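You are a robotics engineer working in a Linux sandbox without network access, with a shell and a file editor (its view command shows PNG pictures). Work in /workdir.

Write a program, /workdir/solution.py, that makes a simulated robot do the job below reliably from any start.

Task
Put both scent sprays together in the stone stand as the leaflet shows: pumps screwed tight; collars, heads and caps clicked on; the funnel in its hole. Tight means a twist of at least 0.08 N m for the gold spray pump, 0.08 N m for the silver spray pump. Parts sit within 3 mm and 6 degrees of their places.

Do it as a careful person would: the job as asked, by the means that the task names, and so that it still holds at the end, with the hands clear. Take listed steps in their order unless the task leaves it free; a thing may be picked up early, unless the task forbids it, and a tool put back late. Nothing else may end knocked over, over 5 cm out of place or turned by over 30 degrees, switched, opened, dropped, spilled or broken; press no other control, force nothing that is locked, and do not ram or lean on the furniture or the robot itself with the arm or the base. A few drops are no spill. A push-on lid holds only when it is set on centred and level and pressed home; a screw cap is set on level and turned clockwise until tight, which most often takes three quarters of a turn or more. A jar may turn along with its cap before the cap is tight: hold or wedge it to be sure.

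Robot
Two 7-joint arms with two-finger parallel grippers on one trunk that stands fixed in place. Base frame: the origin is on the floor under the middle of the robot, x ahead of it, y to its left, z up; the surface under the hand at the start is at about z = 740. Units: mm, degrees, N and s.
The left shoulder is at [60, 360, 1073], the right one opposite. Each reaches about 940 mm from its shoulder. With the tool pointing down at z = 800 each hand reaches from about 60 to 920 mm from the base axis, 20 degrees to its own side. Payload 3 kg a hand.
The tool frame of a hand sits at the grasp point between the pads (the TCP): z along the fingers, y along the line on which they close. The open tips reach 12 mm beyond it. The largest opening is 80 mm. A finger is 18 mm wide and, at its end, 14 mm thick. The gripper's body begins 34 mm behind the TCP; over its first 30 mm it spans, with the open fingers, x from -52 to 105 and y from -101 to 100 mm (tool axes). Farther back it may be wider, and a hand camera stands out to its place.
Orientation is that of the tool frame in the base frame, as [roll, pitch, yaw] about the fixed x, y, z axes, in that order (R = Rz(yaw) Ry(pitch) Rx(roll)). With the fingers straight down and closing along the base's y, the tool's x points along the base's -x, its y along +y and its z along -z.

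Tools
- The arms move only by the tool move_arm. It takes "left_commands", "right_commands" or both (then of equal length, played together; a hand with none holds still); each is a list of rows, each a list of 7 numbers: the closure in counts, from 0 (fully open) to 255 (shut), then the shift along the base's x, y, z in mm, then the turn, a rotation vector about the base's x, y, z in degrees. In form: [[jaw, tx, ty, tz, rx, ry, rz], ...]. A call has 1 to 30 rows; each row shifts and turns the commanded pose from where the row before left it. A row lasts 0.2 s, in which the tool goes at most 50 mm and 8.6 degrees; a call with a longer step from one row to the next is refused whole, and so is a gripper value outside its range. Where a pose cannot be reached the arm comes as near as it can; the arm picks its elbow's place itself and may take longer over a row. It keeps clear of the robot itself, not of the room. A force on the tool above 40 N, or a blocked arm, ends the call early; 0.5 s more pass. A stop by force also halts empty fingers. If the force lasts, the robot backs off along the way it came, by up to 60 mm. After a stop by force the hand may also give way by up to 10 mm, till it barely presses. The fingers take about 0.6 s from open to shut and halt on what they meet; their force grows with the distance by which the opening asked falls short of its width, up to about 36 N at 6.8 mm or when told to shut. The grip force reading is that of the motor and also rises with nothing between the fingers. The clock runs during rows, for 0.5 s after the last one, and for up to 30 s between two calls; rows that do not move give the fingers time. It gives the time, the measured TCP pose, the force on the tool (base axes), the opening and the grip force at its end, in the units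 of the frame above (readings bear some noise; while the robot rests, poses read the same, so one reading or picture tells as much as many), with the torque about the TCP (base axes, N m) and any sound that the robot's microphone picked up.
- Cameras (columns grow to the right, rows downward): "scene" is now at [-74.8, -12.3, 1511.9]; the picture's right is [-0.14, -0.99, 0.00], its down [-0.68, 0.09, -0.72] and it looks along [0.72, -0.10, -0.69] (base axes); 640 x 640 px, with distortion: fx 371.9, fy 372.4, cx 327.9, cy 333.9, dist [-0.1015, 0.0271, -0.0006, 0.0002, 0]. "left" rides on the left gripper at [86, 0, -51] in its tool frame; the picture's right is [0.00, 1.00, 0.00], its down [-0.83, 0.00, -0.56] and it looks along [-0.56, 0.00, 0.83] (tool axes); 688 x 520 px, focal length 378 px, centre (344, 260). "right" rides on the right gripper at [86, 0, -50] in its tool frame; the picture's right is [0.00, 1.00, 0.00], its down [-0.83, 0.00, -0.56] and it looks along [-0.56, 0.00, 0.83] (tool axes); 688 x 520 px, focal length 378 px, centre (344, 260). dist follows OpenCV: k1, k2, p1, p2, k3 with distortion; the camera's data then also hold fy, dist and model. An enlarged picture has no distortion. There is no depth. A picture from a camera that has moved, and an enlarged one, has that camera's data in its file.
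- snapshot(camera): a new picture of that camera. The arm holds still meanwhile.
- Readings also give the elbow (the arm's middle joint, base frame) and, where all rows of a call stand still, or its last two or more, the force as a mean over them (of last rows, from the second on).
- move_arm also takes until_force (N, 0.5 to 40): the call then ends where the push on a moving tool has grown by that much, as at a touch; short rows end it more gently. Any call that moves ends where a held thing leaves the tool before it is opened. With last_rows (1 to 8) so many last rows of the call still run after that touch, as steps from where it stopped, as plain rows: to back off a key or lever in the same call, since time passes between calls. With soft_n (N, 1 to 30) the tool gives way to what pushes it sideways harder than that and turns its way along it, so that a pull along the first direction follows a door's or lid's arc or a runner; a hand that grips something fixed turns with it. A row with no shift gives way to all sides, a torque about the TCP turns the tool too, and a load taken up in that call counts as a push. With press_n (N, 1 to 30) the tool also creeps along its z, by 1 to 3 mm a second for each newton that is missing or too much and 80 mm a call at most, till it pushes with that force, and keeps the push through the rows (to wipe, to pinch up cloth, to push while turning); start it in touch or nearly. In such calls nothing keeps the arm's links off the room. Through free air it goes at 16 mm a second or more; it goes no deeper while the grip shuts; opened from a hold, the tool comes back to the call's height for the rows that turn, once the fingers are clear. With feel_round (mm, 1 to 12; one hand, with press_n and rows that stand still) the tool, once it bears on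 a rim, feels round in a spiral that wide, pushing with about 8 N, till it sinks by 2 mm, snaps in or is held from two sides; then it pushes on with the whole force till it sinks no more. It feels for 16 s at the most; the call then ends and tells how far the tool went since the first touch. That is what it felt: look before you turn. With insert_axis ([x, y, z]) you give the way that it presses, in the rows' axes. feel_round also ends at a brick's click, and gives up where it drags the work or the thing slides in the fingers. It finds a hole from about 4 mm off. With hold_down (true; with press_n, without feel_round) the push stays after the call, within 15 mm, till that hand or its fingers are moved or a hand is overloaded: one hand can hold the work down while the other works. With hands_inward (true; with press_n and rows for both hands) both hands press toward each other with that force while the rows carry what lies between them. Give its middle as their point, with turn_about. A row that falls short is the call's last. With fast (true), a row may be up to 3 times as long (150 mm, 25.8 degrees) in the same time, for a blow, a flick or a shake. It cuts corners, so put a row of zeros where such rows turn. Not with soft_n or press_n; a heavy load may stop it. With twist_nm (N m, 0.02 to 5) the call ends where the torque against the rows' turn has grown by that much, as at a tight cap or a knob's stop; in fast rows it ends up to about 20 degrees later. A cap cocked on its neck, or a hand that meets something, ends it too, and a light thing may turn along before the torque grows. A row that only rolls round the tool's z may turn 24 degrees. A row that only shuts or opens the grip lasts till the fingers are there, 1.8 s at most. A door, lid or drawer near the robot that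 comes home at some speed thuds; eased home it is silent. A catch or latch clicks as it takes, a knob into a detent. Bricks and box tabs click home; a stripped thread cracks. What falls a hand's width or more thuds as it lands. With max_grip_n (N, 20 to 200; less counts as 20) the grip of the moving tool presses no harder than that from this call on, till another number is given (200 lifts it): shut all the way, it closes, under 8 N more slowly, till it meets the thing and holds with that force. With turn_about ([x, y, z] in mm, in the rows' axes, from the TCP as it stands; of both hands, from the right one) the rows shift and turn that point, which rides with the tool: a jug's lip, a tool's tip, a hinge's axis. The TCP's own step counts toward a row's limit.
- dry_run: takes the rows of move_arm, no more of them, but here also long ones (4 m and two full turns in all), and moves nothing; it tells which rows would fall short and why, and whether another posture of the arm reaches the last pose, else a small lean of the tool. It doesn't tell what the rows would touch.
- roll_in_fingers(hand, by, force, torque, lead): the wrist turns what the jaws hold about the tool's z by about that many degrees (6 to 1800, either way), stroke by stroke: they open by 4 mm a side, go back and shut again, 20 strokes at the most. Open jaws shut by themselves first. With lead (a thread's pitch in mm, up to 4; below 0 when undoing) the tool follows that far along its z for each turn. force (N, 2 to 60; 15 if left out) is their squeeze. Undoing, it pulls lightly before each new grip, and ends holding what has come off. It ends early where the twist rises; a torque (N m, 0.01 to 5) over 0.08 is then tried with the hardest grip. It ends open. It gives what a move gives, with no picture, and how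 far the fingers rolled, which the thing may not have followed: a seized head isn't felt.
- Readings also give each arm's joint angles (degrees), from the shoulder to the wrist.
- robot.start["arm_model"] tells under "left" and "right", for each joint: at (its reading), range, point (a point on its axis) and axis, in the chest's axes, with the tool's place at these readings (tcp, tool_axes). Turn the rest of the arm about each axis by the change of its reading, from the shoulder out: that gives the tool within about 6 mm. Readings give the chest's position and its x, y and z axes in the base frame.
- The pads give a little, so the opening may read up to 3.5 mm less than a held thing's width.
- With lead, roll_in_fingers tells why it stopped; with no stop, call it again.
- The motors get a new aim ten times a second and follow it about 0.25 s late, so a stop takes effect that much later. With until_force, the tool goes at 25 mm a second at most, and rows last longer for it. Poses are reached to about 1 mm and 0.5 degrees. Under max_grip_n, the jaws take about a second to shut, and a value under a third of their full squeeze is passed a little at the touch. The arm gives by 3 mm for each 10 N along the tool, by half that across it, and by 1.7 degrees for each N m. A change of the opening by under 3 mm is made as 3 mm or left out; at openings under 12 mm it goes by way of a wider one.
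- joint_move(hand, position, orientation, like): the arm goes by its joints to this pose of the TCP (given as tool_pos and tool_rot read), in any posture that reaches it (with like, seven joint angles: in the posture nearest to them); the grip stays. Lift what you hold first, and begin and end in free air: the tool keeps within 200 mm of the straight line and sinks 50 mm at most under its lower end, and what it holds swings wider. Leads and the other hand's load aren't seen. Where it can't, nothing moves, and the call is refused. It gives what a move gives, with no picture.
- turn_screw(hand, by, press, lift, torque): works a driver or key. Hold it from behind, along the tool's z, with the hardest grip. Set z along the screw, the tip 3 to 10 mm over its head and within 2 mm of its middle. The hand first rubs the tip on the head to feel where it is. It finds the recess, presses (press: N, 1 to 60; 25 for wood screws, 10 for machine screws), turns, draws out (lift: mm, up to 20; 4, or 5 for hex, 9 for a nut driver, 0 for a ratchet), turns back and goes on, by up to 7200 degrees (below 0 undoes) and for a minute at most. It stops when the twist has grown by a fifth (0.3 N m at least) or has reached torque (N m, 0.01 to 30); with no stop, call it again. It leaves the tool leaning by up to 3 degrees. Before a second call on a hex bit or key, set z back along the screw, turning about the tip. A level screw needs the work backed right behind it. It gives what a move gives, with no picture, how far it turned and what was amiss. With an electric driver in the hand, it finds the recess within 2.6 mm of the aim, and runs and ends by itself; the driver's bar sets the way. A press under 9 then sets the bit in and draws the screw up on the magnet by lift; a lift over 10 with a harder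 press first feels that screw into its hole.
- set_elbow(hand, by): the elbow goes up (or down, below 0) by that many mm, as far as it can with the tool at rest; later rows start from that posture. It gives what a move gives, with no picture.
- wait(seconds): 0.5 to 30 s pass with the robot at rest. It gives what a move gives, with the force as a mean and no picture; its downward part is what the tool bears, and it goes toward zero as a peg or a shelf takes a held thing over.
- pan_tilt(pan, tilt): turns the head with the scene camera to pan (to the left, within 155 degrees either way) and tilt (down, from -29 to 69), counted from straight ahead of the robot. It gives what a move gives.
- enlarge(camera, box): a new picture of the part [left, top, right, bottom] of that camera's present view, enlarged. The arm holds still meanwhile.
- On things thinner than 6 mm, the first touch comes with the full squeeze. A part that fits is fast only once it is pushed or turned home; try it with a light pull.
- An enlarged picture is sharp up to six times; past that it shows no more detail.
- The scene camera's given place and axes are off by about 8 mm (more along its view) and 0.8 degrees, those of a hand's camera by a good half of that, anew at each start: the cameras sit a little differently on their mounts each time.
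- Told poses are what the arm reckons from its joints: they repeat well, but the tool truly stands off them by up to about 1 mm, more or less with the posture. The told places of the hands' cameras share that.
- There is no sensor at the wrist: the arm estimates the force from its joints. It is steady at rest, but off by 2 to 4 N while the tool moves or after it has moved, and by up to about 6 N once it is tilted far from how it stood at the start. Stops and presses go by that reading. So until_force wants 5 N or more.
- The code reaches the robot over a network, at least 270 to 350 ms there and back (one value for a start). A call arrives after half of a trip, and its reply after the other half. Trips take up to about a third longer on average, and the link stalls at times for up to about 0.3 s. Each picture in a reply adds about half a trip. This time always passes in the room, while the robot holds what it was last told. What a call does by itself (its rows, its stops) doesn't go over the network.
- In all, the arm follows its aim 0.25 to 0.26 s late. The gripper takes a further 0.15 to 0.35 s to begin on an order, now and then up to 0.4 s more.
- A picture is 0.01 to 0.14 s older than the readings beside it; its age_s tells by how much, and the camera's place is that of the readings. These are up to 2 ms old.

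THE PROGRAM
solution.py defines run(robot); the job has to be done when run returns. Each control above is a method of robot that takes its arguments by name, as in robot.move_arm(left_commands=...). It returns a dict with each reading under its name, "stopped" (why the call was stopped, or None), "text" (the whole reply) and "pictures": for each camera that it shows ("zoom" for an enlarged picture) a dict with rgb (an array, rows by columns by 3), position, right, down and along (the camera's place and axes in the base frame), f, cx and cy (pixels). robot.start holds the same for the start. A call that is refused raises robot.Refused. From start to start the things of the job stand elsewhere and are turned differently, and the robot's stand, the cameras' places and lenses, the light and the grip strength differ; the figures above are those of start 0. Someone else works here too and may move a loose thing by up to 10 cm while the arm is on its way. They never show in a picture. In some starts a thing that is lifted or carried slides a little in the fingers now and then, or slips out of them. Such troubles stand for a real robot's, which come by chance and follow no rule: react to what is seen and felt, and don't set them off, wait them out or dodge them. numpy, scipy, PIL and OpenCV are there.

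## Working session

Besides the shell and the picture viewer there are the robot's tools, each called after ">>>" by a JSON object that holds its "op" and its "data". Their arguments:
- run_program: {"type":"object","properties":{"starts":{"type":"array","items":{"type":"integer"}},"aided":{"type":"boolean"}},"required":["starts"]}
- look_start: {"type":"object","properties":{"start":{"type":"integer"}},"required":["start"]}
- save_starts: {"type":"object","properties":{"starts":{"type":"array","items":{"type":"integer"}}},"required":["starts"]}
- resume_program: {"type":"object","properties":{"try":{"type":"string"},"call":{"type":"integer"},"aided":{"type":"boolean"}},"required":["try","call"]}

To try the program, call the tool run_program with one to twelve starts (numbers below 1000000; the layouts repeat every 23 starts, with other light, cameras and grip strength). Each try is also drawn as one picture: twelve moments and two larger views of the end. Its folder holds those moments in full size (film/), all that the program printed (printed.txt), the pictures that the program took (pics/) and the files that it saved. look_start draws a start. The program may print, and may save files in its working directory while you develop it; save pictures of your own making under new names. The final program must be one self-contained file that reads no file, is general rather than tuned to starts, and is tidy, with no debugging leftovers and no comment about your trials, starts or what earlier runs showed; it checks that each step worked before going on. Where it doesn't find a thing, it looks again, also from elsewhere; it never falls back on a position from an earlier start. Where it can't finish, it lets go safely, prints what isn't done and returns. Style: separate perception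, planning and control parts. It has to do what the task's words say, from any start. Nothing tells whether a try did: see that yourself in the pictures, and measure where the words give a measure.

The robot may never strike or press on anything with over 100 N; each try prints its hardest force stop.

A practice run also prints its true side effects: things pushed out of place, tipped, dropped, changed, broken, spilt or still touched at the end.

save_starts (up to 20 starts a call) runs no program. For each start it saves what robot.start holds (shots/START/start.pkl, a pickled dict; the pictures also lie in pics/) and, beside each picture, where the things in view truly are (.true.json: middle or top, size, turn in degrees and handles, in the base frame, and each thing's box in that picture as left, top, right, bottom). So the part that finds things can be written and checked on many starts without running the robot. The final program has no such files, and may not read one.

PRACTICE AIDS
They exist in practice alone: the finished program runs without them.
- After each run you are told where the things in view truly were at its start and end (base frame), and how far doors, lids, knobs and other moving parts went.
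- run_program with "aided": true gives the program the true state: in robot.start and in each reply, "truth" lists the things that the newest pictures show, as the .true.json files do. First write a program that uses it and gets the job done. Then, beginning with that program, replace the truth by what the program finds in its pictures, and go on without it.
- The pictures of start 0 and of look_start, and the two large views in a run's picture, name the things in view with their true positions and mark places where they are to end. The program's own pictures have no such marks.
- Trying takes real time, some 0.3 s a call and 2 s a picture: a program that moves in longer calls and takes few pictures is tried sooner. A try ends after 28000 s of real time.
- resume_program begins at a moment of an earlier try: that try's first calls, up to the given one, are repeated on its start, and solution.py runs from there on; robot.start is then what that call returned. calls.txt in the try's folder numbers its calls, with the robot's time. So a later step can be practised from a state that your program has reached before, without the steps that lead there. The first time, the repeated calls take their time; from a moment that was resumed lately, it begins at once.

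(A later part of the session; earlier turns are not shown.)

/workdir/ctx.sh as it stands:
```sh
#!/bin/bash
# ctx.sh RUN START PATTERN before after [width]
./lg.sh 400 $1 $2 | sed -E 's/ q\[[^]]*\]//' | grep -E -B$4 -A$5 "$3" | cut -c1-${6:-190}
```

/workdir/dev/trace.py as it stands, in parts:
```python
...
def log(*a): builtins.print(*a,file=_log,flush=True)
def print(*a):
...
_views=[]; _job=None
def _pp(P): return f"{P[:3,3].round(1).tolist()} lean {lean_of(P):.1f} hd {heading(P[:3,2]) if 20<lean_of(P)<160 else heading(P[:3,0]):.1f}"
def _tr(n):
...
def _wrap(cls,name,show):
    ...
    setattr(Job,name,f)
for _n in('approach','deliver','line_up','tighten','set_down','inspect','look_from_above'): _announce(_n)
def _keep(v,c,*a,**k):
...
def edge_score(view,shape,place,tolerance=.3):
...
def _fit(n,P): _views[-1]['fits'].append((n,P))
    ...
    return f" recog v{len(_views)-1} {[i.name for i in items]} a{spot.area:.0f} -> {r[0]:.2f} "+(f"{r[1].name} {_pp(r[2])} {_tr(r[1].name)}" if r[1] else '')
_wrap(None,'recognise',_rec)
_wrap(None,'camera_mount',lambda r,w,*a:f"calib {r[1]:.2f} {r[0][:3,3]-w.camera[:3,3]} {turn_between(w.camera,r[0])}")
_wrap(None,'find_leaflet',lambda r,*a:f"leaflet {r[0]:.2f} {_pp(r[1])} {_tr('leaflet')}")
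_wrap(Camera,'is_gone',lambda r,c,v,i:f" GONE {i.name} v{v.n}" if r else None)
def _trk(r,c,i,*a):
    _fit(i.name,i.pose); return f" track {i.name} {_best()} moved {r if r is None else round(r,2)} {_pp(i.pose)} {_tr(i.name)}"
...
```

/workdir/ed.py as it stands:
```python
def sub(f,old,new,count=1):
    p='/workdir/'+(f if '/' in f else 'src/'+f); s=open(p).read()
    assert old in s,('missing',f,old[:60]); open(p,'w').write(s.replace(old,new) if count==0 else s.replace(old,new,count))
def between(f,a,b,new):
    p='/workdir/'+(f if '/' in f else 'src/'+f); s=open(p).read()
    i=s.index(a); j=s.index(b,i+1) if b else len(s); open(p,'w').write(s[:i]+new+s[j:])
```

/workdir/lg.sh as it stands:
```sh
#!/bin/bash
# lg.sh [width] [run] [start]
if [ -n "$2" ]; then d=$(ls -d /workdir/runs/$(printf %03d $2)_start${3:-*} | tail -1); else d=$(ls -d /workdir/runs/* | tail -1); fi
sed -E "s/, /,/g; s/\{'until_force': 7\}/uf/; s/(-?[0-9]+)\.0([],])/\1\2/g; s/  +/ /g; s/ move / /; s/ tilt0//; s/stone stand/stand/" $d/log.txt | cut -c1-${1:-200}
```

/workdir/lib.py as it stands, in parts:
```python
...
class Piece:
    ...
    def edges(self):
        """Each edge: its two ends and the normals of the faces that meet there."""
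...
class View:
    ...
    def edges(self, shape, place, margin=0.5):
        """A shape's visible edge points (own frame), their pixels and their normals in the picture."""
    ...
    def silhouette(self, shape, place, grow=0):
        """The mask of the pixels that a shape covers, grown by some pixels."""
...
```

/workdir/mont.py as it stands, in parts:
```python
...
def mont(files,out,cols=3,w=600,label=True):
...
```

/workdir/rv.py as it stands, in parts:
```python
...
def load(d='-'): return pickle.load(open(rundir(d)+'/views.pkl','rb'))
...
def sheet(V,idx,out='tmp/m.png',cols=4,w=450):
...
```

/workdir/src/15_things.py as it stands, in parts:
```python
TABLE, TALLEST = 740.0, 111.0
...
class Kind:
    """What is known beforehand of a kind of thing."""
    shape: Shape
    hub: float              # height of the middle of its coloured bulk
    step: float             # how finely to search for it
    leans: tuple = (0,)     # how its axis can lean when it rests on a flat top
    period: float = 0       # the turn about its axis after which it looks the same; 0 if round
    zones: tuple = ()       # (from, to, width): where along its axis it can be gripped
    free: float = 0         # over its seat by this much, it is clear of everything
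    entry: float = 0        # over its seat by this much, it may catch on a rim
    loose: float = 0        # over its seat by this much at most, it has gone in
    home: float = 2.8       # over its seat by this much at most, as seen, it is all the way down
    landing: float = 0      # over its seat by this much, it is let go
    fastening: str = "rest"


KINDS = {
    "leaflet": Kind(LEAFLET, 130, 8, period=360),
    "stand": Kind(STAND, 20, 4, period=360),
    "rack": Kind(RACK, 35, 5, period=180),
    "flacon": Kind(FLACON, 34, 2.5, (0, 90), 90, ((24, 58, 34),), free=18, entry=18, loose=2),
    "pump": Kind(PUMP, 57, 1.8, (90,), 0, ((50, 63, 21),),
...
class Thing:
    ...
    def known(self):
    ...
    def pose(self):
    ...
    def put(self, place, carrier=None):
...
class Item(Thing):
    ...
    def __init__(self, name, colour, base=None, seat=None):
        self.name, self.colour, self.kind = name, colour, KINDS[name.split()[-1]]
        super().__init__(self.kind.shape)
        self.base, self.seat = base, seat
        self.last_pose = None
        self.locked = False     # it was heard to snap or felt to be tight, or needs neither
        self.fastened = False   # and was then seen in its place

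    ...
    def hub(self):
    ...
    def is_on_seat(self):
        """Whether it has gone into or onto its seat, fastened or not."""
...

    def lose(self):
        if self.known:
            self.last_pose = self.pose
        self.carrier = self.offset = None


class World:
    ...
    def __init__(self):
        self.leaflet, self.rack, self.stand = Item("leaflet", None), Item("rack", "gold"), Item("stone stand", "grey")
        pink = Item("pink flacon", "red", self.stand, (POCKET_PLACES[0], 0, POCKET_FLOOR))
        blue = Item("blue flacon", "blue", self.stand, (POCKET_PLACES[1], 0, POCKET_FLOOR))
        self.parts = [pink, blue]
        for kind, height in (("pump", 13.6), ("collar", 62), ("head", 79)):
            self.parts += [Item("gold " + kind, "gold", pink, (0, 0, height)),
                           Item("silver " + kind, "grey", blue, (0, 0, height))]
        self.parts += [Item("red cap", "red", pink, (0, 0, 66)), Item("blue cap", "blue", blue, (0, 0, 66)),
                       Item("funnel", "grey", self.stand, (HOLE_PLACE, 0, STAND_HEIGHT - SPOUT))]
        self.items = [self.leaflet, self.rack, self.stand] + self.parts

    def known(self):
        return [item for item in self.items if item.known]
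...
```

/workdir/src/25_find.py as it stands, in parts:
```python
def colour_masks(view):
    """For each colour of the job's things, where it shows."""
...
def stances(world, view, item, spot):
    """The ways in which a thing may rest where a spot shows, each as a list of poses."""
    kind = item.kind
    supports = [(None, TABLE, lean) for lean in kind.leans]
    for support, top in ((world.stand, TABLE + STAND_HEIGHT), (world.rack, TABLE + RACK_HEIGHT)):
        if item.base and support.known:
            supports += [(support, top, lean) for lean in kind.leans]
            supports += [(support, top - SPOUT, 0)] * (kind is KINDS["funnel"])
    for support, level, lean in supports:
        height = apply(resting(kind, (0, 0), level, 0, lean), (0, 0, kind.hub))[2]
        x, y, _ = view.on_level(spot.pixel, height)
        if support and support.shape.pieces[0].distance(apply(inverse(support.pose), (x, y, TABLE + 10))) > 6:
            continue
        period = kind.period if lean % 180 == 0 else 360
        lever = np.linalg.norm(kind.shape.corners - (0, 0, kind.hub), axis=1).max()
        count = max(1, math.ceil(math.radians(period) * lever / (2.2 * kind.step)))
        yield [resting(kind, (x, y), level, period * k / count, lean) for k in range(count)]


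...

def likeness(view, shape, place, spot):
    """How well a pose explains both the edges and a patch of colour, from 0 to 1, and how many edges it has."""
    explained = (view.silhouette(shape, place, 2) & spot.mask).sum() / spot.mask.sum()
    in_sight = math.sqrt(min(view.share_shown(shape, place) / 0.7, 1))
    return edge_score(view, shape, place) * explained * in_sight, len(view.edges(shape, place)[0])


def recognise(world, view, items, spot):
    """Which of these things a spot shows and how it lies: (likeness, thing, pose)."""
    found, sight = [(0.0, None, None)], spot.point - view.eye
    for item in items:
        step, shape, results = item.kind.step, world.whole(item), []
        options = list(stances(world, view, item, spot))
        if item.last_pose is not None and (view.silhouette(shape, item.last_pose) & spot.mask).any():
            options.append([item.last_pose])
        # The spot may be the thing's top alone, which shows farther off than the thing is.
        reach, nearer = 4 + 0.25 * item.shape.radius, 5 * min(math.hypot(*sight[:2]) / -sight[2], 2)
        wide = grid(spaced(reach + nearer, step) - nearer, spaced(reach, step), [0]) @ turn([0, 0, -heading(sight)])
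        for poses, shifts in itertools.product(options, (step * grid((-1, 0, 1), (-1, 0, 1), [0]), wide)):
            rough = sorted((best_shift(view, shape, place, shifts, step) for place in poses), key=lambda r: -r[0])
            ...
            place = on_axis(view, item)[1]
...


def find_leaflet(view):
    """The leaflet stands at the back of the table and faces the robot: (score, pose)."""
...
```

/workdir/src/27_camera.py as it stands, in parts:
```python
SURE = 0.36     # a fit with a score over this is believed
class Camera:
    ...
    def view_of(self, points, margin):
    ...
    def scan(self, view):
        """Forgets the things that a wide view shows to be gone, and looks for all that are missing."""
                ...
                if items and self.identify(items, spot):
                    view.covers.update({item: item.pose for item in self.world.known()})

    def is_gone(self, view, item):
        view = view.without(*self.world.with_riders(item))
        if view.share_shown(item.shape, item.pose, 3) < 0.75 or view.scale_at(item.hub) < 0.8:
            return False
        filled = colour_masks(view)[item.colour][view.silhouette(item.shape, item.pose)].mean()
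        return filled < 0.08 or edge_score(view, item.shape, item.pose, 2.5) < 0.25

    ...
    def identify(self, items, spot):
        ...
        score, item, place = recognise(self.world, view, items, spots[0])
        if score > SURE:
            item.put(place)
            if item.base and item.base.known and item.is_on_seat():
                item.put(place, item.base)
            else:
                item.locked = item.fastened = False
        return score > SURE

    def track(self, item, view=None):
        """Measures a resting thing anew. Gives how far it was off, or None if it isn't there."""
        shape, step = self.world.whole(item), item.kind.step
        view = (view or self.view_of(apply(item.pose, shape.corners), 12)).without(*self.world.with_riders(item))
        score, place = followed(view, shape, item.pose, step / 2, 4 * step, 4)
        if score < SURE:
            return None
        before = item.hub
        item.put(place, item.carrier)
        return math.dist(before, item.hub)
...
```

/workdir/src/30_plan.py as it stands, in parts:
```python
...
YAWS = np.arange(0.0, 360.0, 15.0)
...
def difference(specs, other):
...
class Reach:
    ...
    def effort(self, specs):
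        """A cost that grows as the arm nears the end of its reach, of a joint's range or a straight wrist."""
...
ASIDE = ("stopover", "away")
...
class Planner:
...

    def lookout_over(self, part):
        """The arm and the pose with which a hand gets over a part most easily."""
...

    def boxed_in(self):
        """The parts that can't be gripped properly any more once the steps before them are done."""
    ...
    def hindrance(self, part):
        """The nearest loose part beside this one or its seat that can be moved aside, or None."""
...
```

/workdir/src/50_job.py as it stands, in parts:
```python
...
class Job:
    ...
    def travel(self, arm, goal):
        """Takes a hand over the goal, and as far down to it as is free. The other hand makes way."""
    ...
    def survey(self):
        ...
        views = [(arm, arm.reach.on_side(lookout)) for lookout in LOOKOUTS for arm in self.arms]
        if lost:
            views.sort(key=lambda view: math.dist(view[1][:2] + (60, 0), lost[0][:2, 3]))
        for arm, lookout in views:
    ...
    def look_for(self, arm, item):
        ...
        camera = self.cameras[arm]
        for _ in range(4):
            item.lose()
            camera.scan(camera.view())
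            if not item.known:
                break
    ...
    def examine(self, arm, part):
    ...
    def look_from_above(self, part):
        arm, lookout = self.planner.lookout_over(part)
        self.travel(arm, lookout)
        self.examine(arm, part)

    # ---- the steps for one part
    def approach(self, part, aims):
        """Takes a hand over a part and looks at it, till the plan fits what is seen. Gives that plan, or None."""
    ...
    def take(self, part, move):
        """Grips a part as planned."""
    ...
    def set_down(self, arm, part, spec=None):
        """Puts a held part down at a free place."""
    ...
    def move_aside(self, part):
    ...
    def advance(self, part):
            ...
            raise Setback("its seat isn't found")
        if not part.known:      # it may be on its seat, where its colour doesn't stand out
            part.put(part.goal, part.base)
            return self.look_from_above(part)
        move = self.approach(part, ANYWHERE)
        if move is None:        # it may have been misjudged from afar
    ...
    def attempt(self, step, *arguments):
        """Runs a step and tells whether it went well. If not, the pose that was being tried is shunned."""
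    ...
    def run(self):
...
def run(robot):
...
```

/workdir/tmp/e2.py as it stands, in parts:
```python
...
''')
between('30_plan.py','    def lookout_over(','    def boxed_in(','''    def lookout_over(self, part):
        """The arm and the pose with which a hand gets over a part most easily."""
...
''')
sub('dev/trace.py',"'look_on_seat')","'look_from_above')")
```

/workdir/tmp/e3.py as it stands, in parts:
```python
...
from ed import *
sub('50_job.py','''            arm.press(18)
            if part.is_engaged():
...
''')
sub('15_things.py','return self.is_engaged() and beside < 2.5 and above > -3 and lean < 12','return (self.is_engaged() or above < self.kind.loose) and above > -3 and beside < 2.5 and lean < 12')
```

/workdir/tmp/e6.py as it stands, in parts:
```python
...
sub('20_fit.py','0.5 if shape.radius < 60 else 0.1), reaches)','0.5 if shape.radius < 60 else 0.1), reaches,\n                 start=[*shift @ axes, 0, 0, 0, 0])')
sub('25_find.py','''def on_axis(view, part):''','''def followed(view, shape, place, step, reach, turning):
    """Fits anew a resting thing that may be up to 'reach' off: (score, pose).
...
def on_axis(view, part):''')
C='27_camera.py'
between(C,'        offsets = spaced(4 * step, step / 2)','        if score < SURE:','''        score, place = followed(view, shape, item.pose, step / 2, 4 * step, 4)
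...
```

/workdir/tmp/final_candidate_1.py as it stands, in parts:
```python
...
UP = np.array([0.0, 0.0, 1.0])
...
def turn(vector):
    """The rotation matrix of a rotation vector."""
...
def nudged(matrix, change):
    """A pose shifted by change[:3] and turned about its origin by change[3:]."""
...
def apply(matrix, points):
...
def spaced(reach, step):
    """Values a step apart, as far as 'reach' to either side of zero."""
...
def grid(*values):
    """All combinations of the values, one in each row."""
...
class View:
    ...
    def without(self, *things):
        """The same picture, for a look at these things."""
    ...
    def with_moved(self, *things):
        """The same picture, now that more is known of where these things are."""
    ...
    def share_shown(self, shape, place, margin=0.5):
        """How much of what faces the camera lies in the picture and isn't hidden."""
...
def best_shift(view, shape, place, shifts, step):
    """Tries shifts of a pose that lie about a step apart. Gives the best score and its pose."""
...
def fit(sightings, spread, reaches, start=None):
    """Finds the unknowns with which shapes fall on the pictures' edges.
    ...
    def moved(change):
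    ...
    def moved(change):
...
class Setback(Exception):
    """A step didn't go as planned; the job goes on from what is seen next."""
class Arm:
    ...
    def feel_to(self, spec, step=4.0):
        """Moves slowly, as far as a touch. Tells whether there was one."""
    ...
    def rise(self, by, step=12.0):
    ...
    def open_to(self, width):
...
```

View /workdir/tmp/m.png

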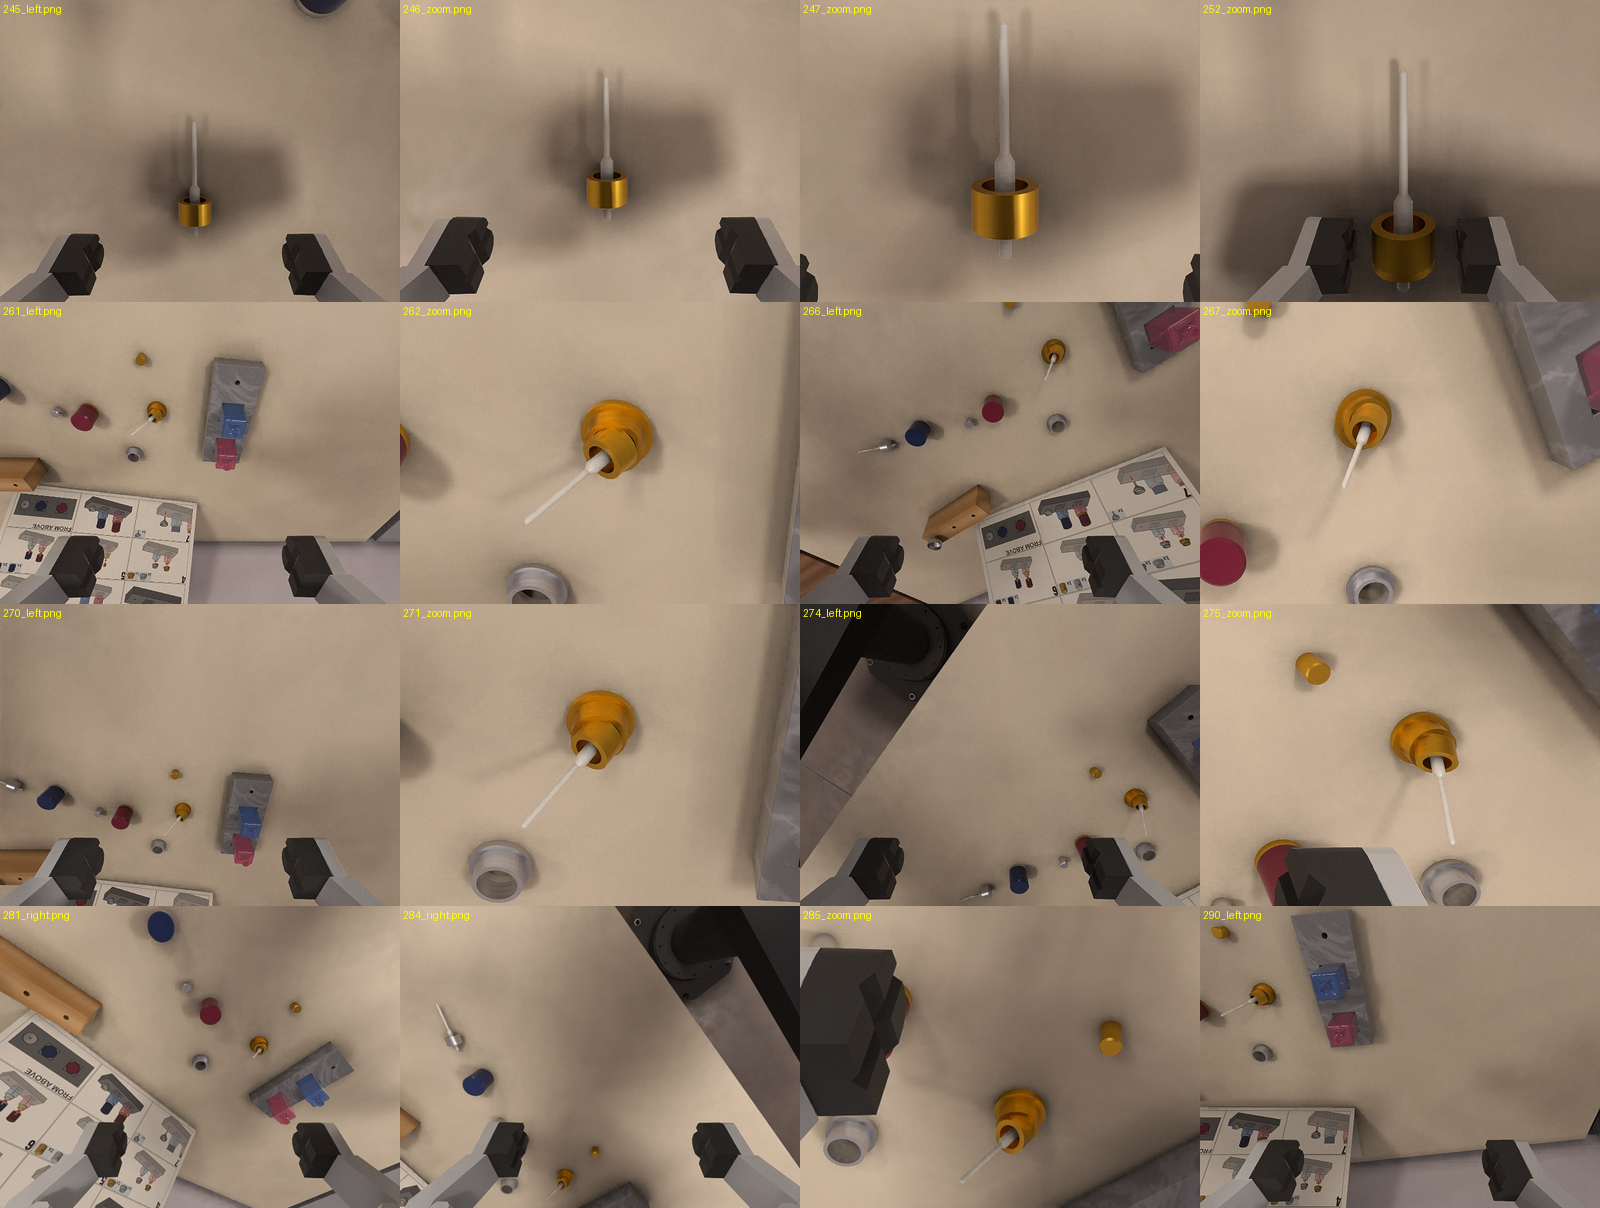

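```bash
cd /workdir && cp -r src tmp/src_033
python3 - <<'E'
from ed import sub,between
# --- kinds / world
sub('15_things.py','''    fastening: str = "rest"

''','''    fastening: str = "rest"

    @property
    def turn_step(self):
        """How finely to search for the way it is turned."""
        return math.degrees(2.2 * self.step / np.linalg.norm(self.shape.corners - (0, 0, self.hub), axis=1).max())

''')
sub('15_things.py','''        self.last_pose = None
''','''        self.last_pose = None
        self.in_heap = False    # it lies on or against others, where one look doesn't find it
''')
sub('15_things.py','''        self.carrier = self.offset = None
''','''        self.carrier, self.offset, self.in_heap = None, None, False
''')
sub('15_things.py','''        self.items = [self.leaflet, self.rack, self.stand] + self.parts
''','''        self.items = [self.leaflet, self.rack, self.stand] + self.parts
        self.glimpses = []      # patches in which nothing was made out: (colour, eye, a point on the line of sight)
''')
# --- find
sub('25_find.py','''        lever = np.linalg.norm(kind.shape.corners - (0, 0, kind.hub), axis=1).max()
        count = max(1, math.ceil(math.radians(period) * lever / (2.2 * kind.step)))
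''','''        count = max(1, math.ceil(period / kind.turn_step))
''')
sub('25_find.py','''def find_leaflet(view):''','''def heaps(world, colour):
    """The points at which the lines of sight to unexplained patches of a colour meet, the clearest first."""
    lines = np.reshape([(eye, point - eye) for seen, eye, point in world.glimpses if seen == colour], (-1, 2, 3))
    levels = np.arange(TABLE + 8, TABLE + TALLEST, 4)
    while len(lines):
        eyes, ways = lines[:, 0], lines[:, 1] / np.linalg.norm(lines[:, 1], axis=1, keepdims=True)
        points = np.vstack([eyes + ways * (level - eyes[:, 2:]) / ways[:, 2:] for level in levels])
        misses = np.linalg.norm(np.cross(points[:, None] - eyes, ways), axis=2)
        best = (np.exp(-(misses / 9) ** 2).sum(axis=1) - points[:, 2] / 200).argmax()
        yield points[best]
        lines = lines[misses[best] > 20]


def any_stance(views, item, point):
    """Finds a thing near a point, however it is propped, from two pictures: (score, pose)."""
    kind, shape, step, rough = item.kind, item.shape, item.kind.step, []
    across = grid(spaced(20, step), spaced(20, step), [0]) @ views[0].camera[:3, :3].T
    for lean in np.linspace(0, 180, 19):
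        period = max(360 * math.sin(math.radians(lean)), kind.period)
        for yaw in np.linspace(0, 360, 1 + int(period / kind.turn_step), endpoint=False):
            rotation = turn([0, 0, yaw]) @ turn([0, lean, 0])
            first, place = best_shift(views[0], shape, pose(point, rotation) @ pose(-kind.hub * UP), across, step)
            sight = apply(place, kind.hub * UP) - views[0].eye
            along = spaced(24, step)[:, None] * sight / np.linalg.norm(sight)
            second, place = best_shift(views[1], shape, place, along, step)
            rough.append((first + second, place))
    found = []
    for _, place in sorted(rough, key=lambda r: -r[0])[:10]:
        sightings = [(view, shape, functools.partial(nudged, place)) for view in views]
        place = nudged(place, fit(sightings, 6 * [6], (2 * step, 1.5 * step, step, 0.6, 0.35)))
        score = min(edge_score(view, shape, place) * math.sqrt(min(view.share_shown(shape, place) / 0.7, 1))
                    for view in views)
        found.append((score, place))
    return max(found, key=lambda r: r[0])


def find_leaflet(view):''')
# --- camera
sub('27_camera.py','''                    view.covers.update({item: item.pose for item in self.world.known()})
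''','''                    view.covers.update({item: item.pose for item in self.world.known()})
                else:
                    self.world.glimpses.append((colour, view.eye, spot.point))
''')
sub('27_camera.py','''        if score > SURE:
            item.put(place)
            if item.base and item.base.known and item.is_on_seat():
                item.put(place, item.base)
            else:
                item.locked = item.fastened = False
        return score > SURE
''','''        if score > SURE:
            item.found_at(place)
        return score > SURE

    def sort_out(self, views, point):
        """Makes out the parts of a heap, one after another, in two close views. Those beside it may have moved."""
        parts = [part for part in self.world.parts
                 if part.offset is None or part.carrier is None and math.dist(part.hub, point) < 30]
        views = [view.without(*parts) for view in views]
        while parts:
            score, place, part = max(((*any_stance(views, part, point), part) for part in parts), key=lambda r: r[0])
            if score < SURE + 0.08:
                return
            parts.remove(part)
            part.found_at(place)
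            part.in_heap, views = True, [view.with_moved(part) for view in views]
''')
sub('15_things.py','''    def lose(self):''','''    def found_at(self, place):
        self.put(place)
        if self.base and self.base.known and self.is_on_seat():
            self.put(place, self.base)
        else:
            self.locked = self.fastened = False

    def lose(self):''')
# --- plan
between('30_plan.py','    def lookout_over(self, part):','    def boxed_in(self):','''    def lookouts_at(self, position):
        """The arm that gets to a position most easily, and two poses there that look down from different sides."""
        specs = grid(*np.reshape(position, (3, 1)), YAWS, (0, 15, 30))
        costs = {arm: arm.reach.effort(specs) + (specs[:, 4] / 30) ** 2 for arm in self.arms}
        arm = min(costs, key=lambda arm: costs[arm].min())
        first = specs[costs[arm].argmin()]
        apart = np.minimum(np.abs(difference(specs, first)[:, 3]), 75)
        return arm, first, specs[(costs[arm] - apart / 8).argmin()]

''')
# --- job
sub('50_job.py','''        arm, lookout = self.planner.lookout_over(part)
        self.travel(arm, lookout)
        self.examine(arm, part)
''','''        arm, lookout, _ = self.planner.lookouts_at((*part.hub[:2], part.top + 50))
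        self.travel(arm, lookout)
        self.examine(arm, part)

    def search_for(self, part):
        """Looks for a part that the survey missed: in heaps, and on its seat, where its colour doesn't stand out."""
        for point in list(heaps(self.world, part.colour))[:3]:
            arm, *lookouts = self.planner.lookouts_at(point + 90 * UP)
            views = []
            for lookout in lookouts:
                self.travel(arm, lookout)
                views.append(self.cameras[arm].view_of([point], part.shape.radius + 30))
            self.cameras[arm].sort_out(views, point)
            if part.known:
                return
        part.put(part.goal, part.base)
        self.look_from_above(part)
''')
sub('50_job.py','''        if not part.known:      # it may be on its seat, where its colour doesn't stand out
            part.put(part.goal, part.base)
            return self.look_from_above(part)
''','''        if not part.known:
            return self.search_for(part)
''')
sub('50_job.py','''        for _ in range(4):
            item.lose()
            camera.scan(camera.view())
''','''        for again in range(4):
            if again or not item.in_heap:
                item.lose()
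                camera.scan(camera.view())
''')
sub('50_job.py','''        if lost:
            views.sort(''','''        self.world.glimpses.clear()
        if lost:
            views.sort(''')
sub('dev/trace.py',"'look_from_above'","'look_from_above','search_for'")
sub('dev/trace.py',"_wrap(None,'recognise',_rec)","""_wrap(None,'recognise',_rec)
def _any(r,views,item,point):
    _fit(item.name,r[1]); _views[-2]['fits'].append((item.name,r[1]))
    return f" any v{len(_views)-1} {item.name} at {point.round(0)} -> {r[0]:.2f} {_pp(r[1])} hub {apply(r[1],item.kind.hub*UP).round(0)} {_tr(item.name)}"
_wrap(None,'any_stance',_any)""")
E
cat > dev/drops.py <<'E'

# stress test: drop parts onto others, then see whether they are fetched out again
def _drop(job,name,onto,offset,gap,rng):
    W=job.world; N={i.name:i for i in W.items}; part,other=N[name],N[onto]
    if not(part.known and other.known): return False
    move=job.approach(part,('stopover',)); 
    if move is None: return False
    arm=move.arm; job.take(part,move); arm.rise(40)
    at=apply(other.pose,(*offset,other.kind.hub))
    spec=arm.spec; spec[:2]+=at[:2]-part.hub[:2]
    top=max([o.top for o in W.known() if o is not part and o is not W.leaflet and math.dist(o.hub[:2],at[:2])<45]+[other.top])
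    low=min(part.bottom,arm.pose[2,3]-16)
    spec[2]+=top+gap-low
    job.travel(arm,spec); arm.feel_to(spec); arm.open_to(arm.opening+22); arm.run([[arm.jaw,0,0,0,0,0,0]]*5); arm.rise(60); part.lose()
    arm.robot.snapshot(camera=arm.side)
    log('#### DROPPED',name,'onto',onto,_tr(name),_tr(onto)); return True
def _fetch(job,name):
    part={i.name:i for i in job.world.items}[name]
    for k in range(7):
        if not job.attempt(job.recover): continue
        if not part.known: job.attempt(job.search_for,part); continue
        def step(part):
            move=job.approach(part,ASIDE)
            if move is None:
                job.look_from_above(part); move=job.approach(part,ASIDE)
            if move is None: job.make_room(part) if hasattr(job,'make_room') else job.move_aside(job.planner.hindrance(part)); raise Setback('made room')
            job.take(part,move); job.set_down(move.arm,part,move.end)
        if job.attempt(step,part):
            print('#### FETCHED',name,'tries',k+1); return True
    print('#### FAILED',name,_tr(name)); return False
SCEN=[[('gold pump','gold collar',(0,0),3),('silver pump','red cap',(0,0),2),('gold head','gold collar',(0,0),3),('funnel','silver collar',(3,0),3),('blue cap','gold pump',(0,0),3)],
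      [('silver pump','silver collar',(2,0),3),('gold pump','stone stand',(20,42),3),('red cap','gold collar',(8,0),3),('silver collar','stone stand',(-10,-40),3),('blue flacon','gold collar',(10,0),3)],
      [('gold collar','gold pump',(0,0),3),('silver head','stone stand',(0,44),0),('gold pump','gold head',(0,0),2),('funnel','stone stand',(0,-46),3),('pink flacon','stone stand',(-45,6),3)]]
def main(job):
    for step in (job.prepare,job.recover): job.attempt(step)
    rng=np.random.default_rng(0)
    for sc in SCEN[_which(job)]:
        ok=[False]
        def d(): ok[0]=_drop(job,*sc,rng)
        job.attempt(d)
        if ok[0]: _fetch(job,sc[0])
        else: print('#### NOT DROPPED',sc[0])
        job.attempt(job.recover)
def _which(job):
    import os; return int(os.getcwd().split('start')[-1])%len(SCEN) if 'start' in os.getcwd() else int(abs(job.arms[0].robot.start['left_tool_pos'][0])*10)%len(SCEN)
E
python3 build.py trace.py drops.py && OMP_NUM_THREADS=1 python3 -c "import lib" && echo ok; awk 'length > 120 {print FILENAME": "FNR": "length}' src/*.py
```

```text
ok
```

```bash
cd /workdir && python3 - <<'E'
from ed import sub,between
sub('25_find.py','''        score = min(edge_score(view, shape, place) * math.sqrt(min(view.share_shown(shape, place) / 0.7, 1))
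                    for view in views)
        found.append((score, place))
''','''        coloured = max(share_coloured(view, item, place) for view in views) > 0.1
        found.append((coloured * min(sight_score(view, shape, place) for view in views), place))
''')
between('25_find.py','def likeness(','def recognise(','''def sight_score(view, shape, place):
    """The edge score, lowered if much of the shape is hidden."""
    return edge_score(view, shape, place) * math.sqrt(min(view.share_shown(shape, place) / 0.7, 1))


def share_coloured(view, item, place):
    """How much of a thing's outline is filled with its colour."""
    outline = view.silhouette(item.shape, place)
    return (colour_masks(view)[item.colour] & outline).sum() / (outline.sum() + 1)


def likeness(view, shape, place, spot):
    """How well a pose explains both the edges and a patch of colour, from 0 to 1, and how many edges it has."""
    explained = (view.silhouette(shape, place, 2) & spot.mask).sum() / spot.mask.sum()
    return sight_score(view, shape, place) * explained, len(view.edges(shape, place)[0])


''')
sub('27_camera.py','''        filled = colour_masks(view)[item.colour][view.silhouette(item.shape, item.pose)].mean()
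        return filled < 0.08 or edge_score''','''        return share_coloured(view, item, item.pose) < 0.08 or edge_score''')
sub('dev/drops.py',"    rng=np.random.default_rng(0)\n","    rng=np.random.default_rng(0); print('cwd',__import__('os').getcwd(),_which(job))\n")
E
python3 build.py trace.py drops.py && OMP_NUM_THREADS=1 python3 -c "import lib" && echo ok; awk 'length > 120 {print FILENAME": "FNR": "length}' src/*.py
```

```text
ok
```

>>> {"op": "run_program", "data": {"starts": [3,4,5], "aided": true}}

```text
start 3: the program ran to its end; ended at 1885 s after 1185 calls; force stops 0; side effects: none; picture: runs/034_start3/film.png
truly, at the start (base frame, mm): stone stand middle [520.0, 100.0, 753.0], turned 31.0 degrees; pink flacon middle [591.0, 332.0, 777.0], turned 6.0 degrees; blue flacon middle [730.0, 351.0, 777.0], turned 168.0 degrees; little funnel middle [735.0, -225.0, 800.0], turned -90.0 degrees; gold spray pump middle [597.0, -111.0, 751.0], turned 27.0 degrees; gold collar middle [687.0, 69.0, 747.0], turned -34.0 degrees; gold spray head middle [758.0, 133.0, 748.0], turned -117.0 degrees; red flacon cap middle [666.0, -214.0, 758.0], turned 51.0 degrees; silver spray pump middle [456.0, -86.0, 751.0], turned 21.0 degrees; silver collar middle [494.0, 307.0, 747.0], turned -7.0 degrees; silver spray head middle [737.0, 7.0, 748.0], turned -38.0 degrees; blue flacon cap middle [670.0, -313.0, 758.0], turned 61.0 degrees; scent spray leaflet middle [939.0, 57.0, 873.0], turned -91.0 degrees
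truly, at the end (base frame, mm): stone stand middle [520.0, 100.0, 753.0], turned 31.0 degrees; pink flacon middle [591.0, 332.0, 777.0], turned 6.0 degrees; blue flacon middle [730.0, 351.0, 777.0], turned 168.0 degrees; little funnel middle [550.0, -45.0, 749.0], turned -157.0 degrees; gold spray pump middle [705.0, 78.0, 761.0], turned -82.0 degrees; gold collar middle [687.0, 69.0, 747.0], turned -34.0 degrees; red flacon cap middle [666.0, -214.0, 758.0], turned 51.0 degrees; silver spray pump middle [408.0, -81.0, 750.0], turned 150.0 degrees; silver collar middle [494.0, 307.0, 747.0], turned -7.0 degrees; silver spray head middle [737.0, 7.0, 748.0], turned -38.0 degrees; blue flacon cap middle [360.0, 204.0, 756.0], turned 15.0 degrees
cwd /workdir/runs/034_start3 0
gold pump: it isn't on its seat
gold pump: it isn't on its seat
gold pump: it isn't on its seat
gold pump: the left hand didn't get there (out of reach)
gold pump: it isn't on its seat
gold pump: it isn't on its seat
#### FAILED gold pump T[705.0, 78.0] [745.0, 779.0] tilt96
the left hand didn't get there (out of reach)
#### NOT DROPPED silver pump
gold head: the gold head isn't where it was
gold head: the gold head isn't where it was
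gold head: the gold head isn't where it was
gold head: the gold head isn't where it was
gold head: the gold head isn't where it was
gold head: the gold head isn't where it was
gold head: the gold head isn't where it was
#### FAILED gold head T[686.0, 67.0] [769.0, 787.0] tilt7
#### FETCHED funnel tries 1
#### FETCHED blue cap tries 1

start 4: the program ran to its end; ended at 558 s after 348 calls; force stops 0; side effects: none; picture: runs/034_start4/film.png
truly, at the start (base frame, mm): stone stand middle [455.0, 39.0, 753.0], turned 89.0 degrees; pink flacon middle [540.0, 366.0, 777.0], turned -123.0 degrees; blue flacon middle [695.0, 389.0, 777.0], turned 143.0 degrees; little funnel middle [735.0, -275.0, 800.0], turned -90.0 degrees; gold spray pump middle [668.0, 109.0, 751.0], turned -17.0 degrees; gold collar middle [654.0, 255.0, 747.0], turned 70.0 degrees; gold spray head middle [574.0, 116.0, 748.0], turned 54.0 degrees; red flacon cap middle [644.0, -254.0, 758.0], turned 130.0 degrees; silver spray pump middle [712.0, 18.0, 751.0], turned 168.0 degrees; silver collar middle [786.0, 27.0, 747.0], turned 172.0 degrees; silver spray head middle [618.0, -58.0, 748.0], turned 97.0 degrees; blue flacon cap middle [816.0, -204.0, 758.0], turned -38.0 degrees
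truly, at the end (base frame, mm): stone stand middle [455.0, 39.0, 753.0], turned 89.0 degrees; pink flacon middle [540.0, 366.0, 777.0], turned -123.0 degrees; blue flacon middle [583.0, -162.0, 757.0], turned -30.0 degrees; little funnel middle [735.0, -275.0, 800.0], turned -90.0 degrees; gold spray pump middle [376.0, 280.0, 750.0], turned -165.0 degrees; gold collar middle [648.0, 255.0, 747.0], turned 70.0 degrees; gold spray head middle [574.0, 116.0, 748.0], turned 54.0 degrees; red flacon cap middle [661.0, 40.0, 758.0], turned 160.0 degrees; silver spray pump middle [441.0, -196.0, 750.0], turned 105.0 degrees; silver collar middle [518.0, 241.0, 755.0], turned 4.0 degrees; blue flacon cap middle [816.0, -204.0, 758.0], turned -38.0 degrees; scent spray leaflet middle [958.0, 54.0, 873.0], turned -93.0 degrees
cwd /workdir/runs/034_start4 1
#### FETCHED silver pump tries 2
gold pump: it slipped out of the fingers
#### FETCHED gold pump tries 2
the right hand didn't get there (out of reach)
#### NOT DROPPED red cap
#### FETCHED silver collar tries 1
#### FETCHED blue flacon tries 1

start 5: the program ran to its end; ended at 754 s after 498 calls; force stops 0; side effects: none; picture: runs/034_start5/film.png
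truly, at the start (base frame, mm): stone stand middle [484.0, -87.0, 753.0], turned -90.0 degrees; pink flacon middle [618.0, 23.0, 777.0], turned -126.0 degrees; blue flacon middle [530.0, 248.0, 777.0], turned 102.0 degrees; little funnel middle [735.0, -325.0, 800.0], turned -90.0 degrees; gold spray pump middle [618.0, 172.0, 751.0], turned -151.0 degrees; gold collar middle [714.0, 406.0, 747.0], turned 67.0 degrees; gold spray head middle [673.0, 80.0, 748.0], turned -29.0 degrees; red flacon cap middle [598.0, -99.0, 758.0], turned -99.0 degrees; silver spray pump middle [664.0, -242.0, 751.0], turned 44.0 degrees; silver collar middle [659.0, 288.0, 747.0], turned -77.0 degrees; silver spray head middle [581.0, 103.0, 748.0], turned -49.0 degrees; blue flacon cap middle [530.0, -331.0, 758.0], turned 149.0 degrees
truly, at the end (base frame, mm): stone stand middle [484.0, -87.0, 753.0], turned -90.0 degrees; pink flacon middle [486.0, -36.0, 803.0], turned -125.0 degrees; blue flacon middle [530.0, 248.0, 777.0], turned 102.0 degrees; little funnel middle [361.0, 35.0, 749.0], turned 22.0 degrees; gold spray pump middle [537.0, 110.0, 750.0], turned -119.0 degrees; gold collar middle [380.0, 119.0, 755.0], turned -85.0 degrees; gold spray head middle [673.0, 81.0, 748.0], turned -29.0 degrees; red flacon cap middle [598.0, -99.0, 758.0], turned -99.0 degrees; silver spray pump middle [664.0, -242.0, 751.0], turned 44.0 degrees; silver collar middle [659.0, 288.0, 747.0], turned -77.0 degrees; blue flacon cap middle [530.0, -331.0, 758.0], turned 149.0 degrees
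cwd /workdir/runs/034_start5 2
#### FETCHED gold collar tries 1
silver head: the silver head isn't where it was
silver head: the silver head isn't where it was
silver head: the silver head isn't where it was
silver head: the silver head isn't where it was
silver head: the silver head isn't where it was
silver head: the silver head isn't where it was
silver head: the silver head isn't where it was
#### FAILED silver head T[528.0, -88.0] [740.0, 756.0] tilt0
#### FETCHED gold pump tries 1
#### FETCHED funnel tries 1
pink flacon: the pink flacon isn't where it was
pink flacon: the pink flacon isn't where it was
pink flacon: the pink flacon isn't where it was
pink flacon: the pink flacon isn't where it was
pink flacon: the pink flacon isn't where it was
pink flacon: the pink flacon isn't where it was
pink flacon: the pink flacon isn't where it was
#### FAILED pink flacon T[486.0, -36.0] [762.0, 843.0] tilt11
```

```bash
cd /workdir && cat rv.py; ./ctx.sh 34 3 "DROPPED gold pump" 0 400 230 | grep -vE "^ \[|dry_run" | grep -E "any |search_for|PRINT|DROPPED|GONE" | head -24; echo; ./ctx.sh 34 3 "DROPPED gold head" 0 400 230 | grep -vE "^ \[|dry_run" | grep -vE "recog.* 0\.[0-2]" | head -16
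```

```text
# replay helpers for saved views
from dv import *
import sys,cv2
def rundir(d='-'):
    return sorted(glob.glob('/workdir/runs/*'))[-1] if d=='-' else sorted(glob.glob(f'/workdir/runs/{int(str(d).split(":")[0]):03d}_start'+(str(d).split(':')+['*'])[1]))[-1]
def load(d='-'): return pickle.load(open(rundir(d)+'/views.pkl','rb'))
class FakeArm:
    known,carrier=True,None
    def __init__(s,r): s.pose=r['tool']; s.opening=r['opening']; s.side=r['side']
    def rides_on(s,_): return False
    def hand(s): return [Thing(FINGER, s, p) for p in finger_poses(s.opening)] + [Thing(PALM, s, pose())]
def rebuild(r):
    W=World(); arm=FakeArm(r); by={i.name:i for i in W.items}
    for i in W.items:
        if i.name in r['world']:
            P,c=r['world'][i.name]; i.put(P, by[c] if c in by else (arm if c==r['side'] else None))
    rgb=cv2.imdecode(r['jpg'],1)
    v=View(dict(rgb=rgb,f=r['f'],cx=r['c'][0],cy=r['c'][1]),r['cam'],arm.hand()+W.known(),r['tint'])
    return W,by,arm,v
def sheet(V,idx,out='tmp/m.png',cols=4,w=450):
    ims=[]
    for k in idx:
        r=V[k]; W,by,arm,v=rebuild(r); fits=dict(r['fits'])
        for n,P in fits.items(): 
            if by[n].carrier is None or not by[n].known or 1: v.covers[by[n]]=P
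        im=None
        for n,P in fits.items():
            vv=v.without(by[n]); 
            if im is not None: vv.rgb=np.array(im)
            im=overlay(vv,[(by[n].shape,P)],f"{k} "+list(fits)[0])
        ims.append(im if im is not None else overlay(v,[],str(k)))
    mont(ims,out,cols,w)
if __name__=='__main__':
    V=load(sys.argv[1]); idx=[]
    for a in sys.argv[2].split(','):
        idx+=list(range(int(a.split('-')[0]),int(a.split('-')[-1])+1))
    sheet(V,[i for i in idx if i<len(V)],cols=int(sys.argv[3]) if len(sys.argv)>3 else 4,w=int(sys.argv[4]) if len(sys.argv)>4 else 450)
#### DROPPED gold pump onto gold collar T[705,78] [745,779] tilt96 T[687,69] [740,755]
== search_for gold pump
 any v49 gold pump at [ 846. -626. 748.] -> 0.20 [844.5,-584.2,705.6] lean 71.7 hd -87.1 hub [ 847. -638. 723.] T[705,78] [745,779] tilt96 (9.3s)
 any v51 gold pump at [ 877. -625. 748.] -> 0.25 [866,-558.6,742.6] lean 69.3 hd -92.6 hub [ 864. -612. 763.] T[705,78] [745,779] tilt96 (7.1s)
 any v53 gold pump at [ 804. -629. 748.] -> 0.20 [815.9,-686.3,748.7] lean 73.3 hd 90.2 hub [ 816. -632. 765.] T[705,78] [745,779] tilt96 (9.4s)
PRINT gold pump: it isn't on its seat
== search_for gold pump
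 any v76 gold pump at [ 872. -623. 748.] -> 0.24 [935.3,-623.2,724.1] lean 75.7 hd -173.2 hub [ 880. -630. 738.] T[705,78] [745,779] tilt96 (9.0s)
 any v78 gold pump at [ 805. -626. 748.] -> 0.26 [847.9,-621.5,715] lean 69.2 hd -169.4 hub [ 796. -631. 735.] T[705,78] [745,779] tilt96 (9.2s)
 any v80 gold pump at [ 844. -626. 748.] -> 0.18 [808.7,-620.2,764.7] lean 101.6 hd -6.5 hub [ 864. -627. 753.] T[705,78] [745,779] tilt96 (9.2s)
PRINT gold pump: it isn't on its seat
== search_for gold pump
 any v107 gold pump at [ 842. -623. 748.] -> 0.19 [847.6,-672.6,790.1] lean 106.5 hd 91.1 hub [ 847. -618. 774.] T[705,78] [745,779] tilt96 (9.3s)
 any v109 gold pump at [ 802. -627. 748.] -> 0.21 [812.9,-688.3,756.2] lean 79.2 hd 90.7 hub [ 812. -632. 767.] T[705,78] [745,779] tilt96 (9.5s)
 any v111 gold pump at [ 878. -622. 748.] -> 0.21 [840.7,-612.2,776.8] lean 120.0 hd -15.5 hub [ 888. -625. 748.] T[705,78] [745,779] tilt96 (9.4s)
PRINT gold pump: it isn't on its seat
== search_for gold pump
 any v135 gold pump at [ 844. -621. 748.] -> 0.18 [918.7,-639.1,740.7] lean 93.1 hd 179.6 hub [ 862. -639. 738.] T[705,78] [745,779] tilt96 (9.4s)
 any v137 gold pump at [ 882. -628. 748.] -> 0.29 [845,-631.2,767.1] lean 113.0 hd 2.1 hub [ 897. -629. 745.] T[705,78] [745,779] tilt96 (9.2s)
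PRINT gold pump: the left hand didn't get there (out of reach)
== search_for gold pump
 any v162 gold pump at [ 802. -625. 748.] -> 0.24 [842.9,-622,716.5] lean 68.5 hd -171.1 hub [ 791. -630. 737.] T[705,78] [745,779] tilt96 (9.4s)
 any v164 gold pump at [ 873. -625. 748.] -> 0.26 [914.4,-621.1,718.4] lean 68.6 hd -171.6 hub [ 862. -629. 739.] T[705,78] [745,779] tilt96 (9.3s)
 any v166 gold pump at [ 846. -625. 748.] -> 0.21 [846.4,-585.7,703.2] lean 70.0 hd -88.2 hub [ 848. -639. 723.] T[705,78] [745,779] tilt96 (9.2s)

#### DROPPED gold head onto gold collar T[686,68] [769,787] tilt6 T[687,69] [740,755]
== approach gold head 
plan gold head: left stopover slant 0.0 o[ 3. 0. 15.62] c1.8 start [712.7 51.7 755.7 -60. -0. ] end [560. -83. 755.6 -90. 0. ] (1.7s)
 recog v244 ['gold head'] a286 -> 0.34 gold head [687.4,37.4,747] lean 89.9 hd -34.6 T[686,68] [769,787] tilt6 
PRINT gold head: the gold head isn't where it was
== approach gold head 
plan gold head: left stopover slant 22.5 o[ 8.32 0. 15.25] c1.9 start [712.2 53.3 757.3 -60. 22.5] end [ 559.5 -81.8 757.3 -105. 22.5] (1.8s)
PRINT gold head: the gold head isn't where it was
== approach gold head 
plan gold head: right stopover slant 0.0 o[ 0. 0. 15.62] c1.1 start [710.4 54.8 755.7 135. -0. ] end [560. -80. 755.6 75. 0. ] (1.6s)
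 recog v258 ['gold head'] a334 -> 0.35 gold head [640.2,96.1,747.1] lean 90.4 hd 74.6 T[686,68] [769,787] tilt6 
PRINT gold head: the gold head isn't where it was
== approach gold head 
plan gold head: left stopover slant 7.5 o[ 4.87 0. 16.98] c2.2 start [711. 53.9 757.6 -60. 7.5] end [560. -82.6 757.5 -90. 7.5] (1.6s)
PRINT gold head: the gold head isn't where it was
== approach gold head 
```

```bash
cd /workdir && ./ctx.sh 34 5 "DROPPED silver head" 0 100 230 | grep -vE "^ \[|dry_run" | head -14; echo; ./ctx.sh 34 5 "DROPPED pink flacon" 0 100 230 | grep -vE "^ \[|dry_run" | head -14; echo; ./lg.sh 230 34 4 | grep -E "DROPPED|any |FETCH"
```

```text
#### DROPPED silver head onto stand T[528,-88] [740,756] T[484,-87] [740,766] tilt0
 recog v37 ['silver head'] a103 -> 0.54 silver head [526.6,-88.1,740] lean 0.0 hd -0.2 T[528,-88] [740,756] 
== approach silver head 
plan silver head: right stopover slant 0.0 o[ 5.5 0. 15.62] c2.4 start [532.1 -88.1 755.6 0. -0. ] end [500. 125.5 755.6 90. 0. ] 
PRINT silver head: the silver head isn't where it was
 recog v40 ['silver head'] a71 -> 0.45 silver head [529.6,-87.3,740] lean 0.0 hd -0.1 T[528,-88] [740,756] 
== approach silver head 
plan silver head: right stopover slant 0.0 o[-3. 0. 15.62] c1.8 start [532.6 -87.3 755.6 180. 0. ] end [500. 117. 755.6 90. 0. ] (1.3s)
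PRINT silver head: the silver head isn't where it was
 recog v45 ['silver head'] a121 -> 0.58 silver head [527.8,-87.4,740] lean 0.0 hd -0.2 T[528,-88] [740,756] 
== approach silver head 
plan silver head: left stopover slant 0.0 o[ 5.5 0. 15.62] c2.4 start [533.3 -87.4 755.6 0. -0. ] end [501.4 114.7 755.6 -75. 0. ] 
PRINT silver head: the silver head isn't where it was
 recog v50 ['silver head'] a107 -> 0.55 silver head [526.9,-87.7,740] lean 0.0 hd -0.3 T[528,-88] [740,756] 

#### DROPPED pink flacon onto stand T[486,-36] [762,843] tilt11 T[484,-87] [740,766]
 recog v104 ['pink flacon'] a2780 -> 0.39 pink flacon [479.4,-54.3,782.5] lean 89.6 hd 56.0 T[486,-36] [762,843] tilt11 
== approach pink flacon 
plan pink flacon: right stopover slant 75.0 o[47.81 0. 15.81] c0.0 start [507.5 -12.6 785.8 56. -14.6] end [ 391.5 -288.5 759.8 45. -15. ] 
 recog v106 ['pink flacon'] a3748 -> 0.34 pink flacon [484.6,-35.2,766] lean 0.0 hd 61.7 T[486,-36] [762,843] tilt11 
PRINT pink flacon: the pink flacon isn't where it was
 recog v108 ['pink flacon'] a2801 -> 0.39 pink flacon [480.1,-54.5,782.7] lean 89.8 hd 55.5 T[486,-36] [762,843] tilt11 
== approach pink flacon 
plan pink flacon: right stopover slant 90.0 o[49.5 0. 3. ] c0.2 start [508.2 -13.7 785.8 55.5 0.2] end [609. 11. 759.9 135. 0. ] 
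 recog v110 ['pink flacon'] a5173 -> 0.33 pink flacon [482.7,-34,767.3] lean 1.3 hd -89.0 T[486,-36] [762,843] tilt11 
PRINT pink flacon: the pink flacon isn't where it was
 recog v112 ['pink flacon'] a2794 -> 0.39 pink flacon [479.7,-54.6,782.5] lean 89.8 hd 55.9 T[486,-36] [762,843] tilt11 
== approach pink flacon 
plan pink flacon: left stopover slant -82.5 o[-49.08 0. 9.46] c0.0 start [ 507.7 -13.3 785.7 -124.1 7.3] end [608.8 11.2 759.9 -45. 7.5] (1.2s)

#### DROPPED silver pump onto silver collar T[766,32] [740,776] tilt83 T[785,27] [740,755]
 any v38 silver pump at [747. 39. 756.] -> 0.28 [804.8,14.7,704.6] lean 34.4 hd 154.5 hub [776. 29. 752.] T[766,32] [740,776] tilt83 (8.4s)
 any v40 silver pump at [786. 28. 772.] -> 0.45 [731.2,42.4,752.7] lean 83.1 hd -16.4 hub [786. 27. 760.] T[766,32] [740,776] tilt83 (9.5s)
 any v40 silver collar at [786. 28. 772.] -> 0.42 [784.9,26.9,739.5] lean 0.5 hd 50.5 hub [785. 27. 746.] T[785,27] [740,755] (3.4s)
 any v40 silver collar at [786. 28. 772.] -> 0.56 [785,26.9,739.4] lean 0.6 hd 154.2 hub [785. 27. 746.] T[785,27] [740,755] (3.1s)
PRINT #### FETCHED silver pump tries 2
#### DROPPED gold pump onto stand T[388,103] [737,763] tilt90 T[455,39] [740,766]
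PRINT #### FETCHED gold pump tries 2
PRINT #### NOT DROPPED red cap
#### DROPPED silver collar onto stand T[496,28] [769,784] T[455,39] [740,766] tilt0
PRINT #### FETCHED silver collar tries 1
#### DROPPED blue flacon onto gold collar T[733,246] [740,774] tilt90 T[648,255] [740,755]
PRINT #### FETCHED blue flacon tries 1
```

```bash
cd /workdir && export OMP_NUM_THREADS=1 && python3 - <<'E'
from rv import *
V=load('34:3'); 
sheet(V,[49,244,243],out='tmp/a.png',cols=3,w=440)
V=load('34:5'); sheet(V,[37,38,106],out='tmp/b.png',cols=3,w=440)
V=load('34:4'); sheet(V,[39,40,38],out='tmp/c.png',cols=3,w=440)
mont(['tmp/a.png','tmp/b.png','tmp/c.png'],'tmp/m.png',1,1320,False)
E
```

```text
(no output)
```

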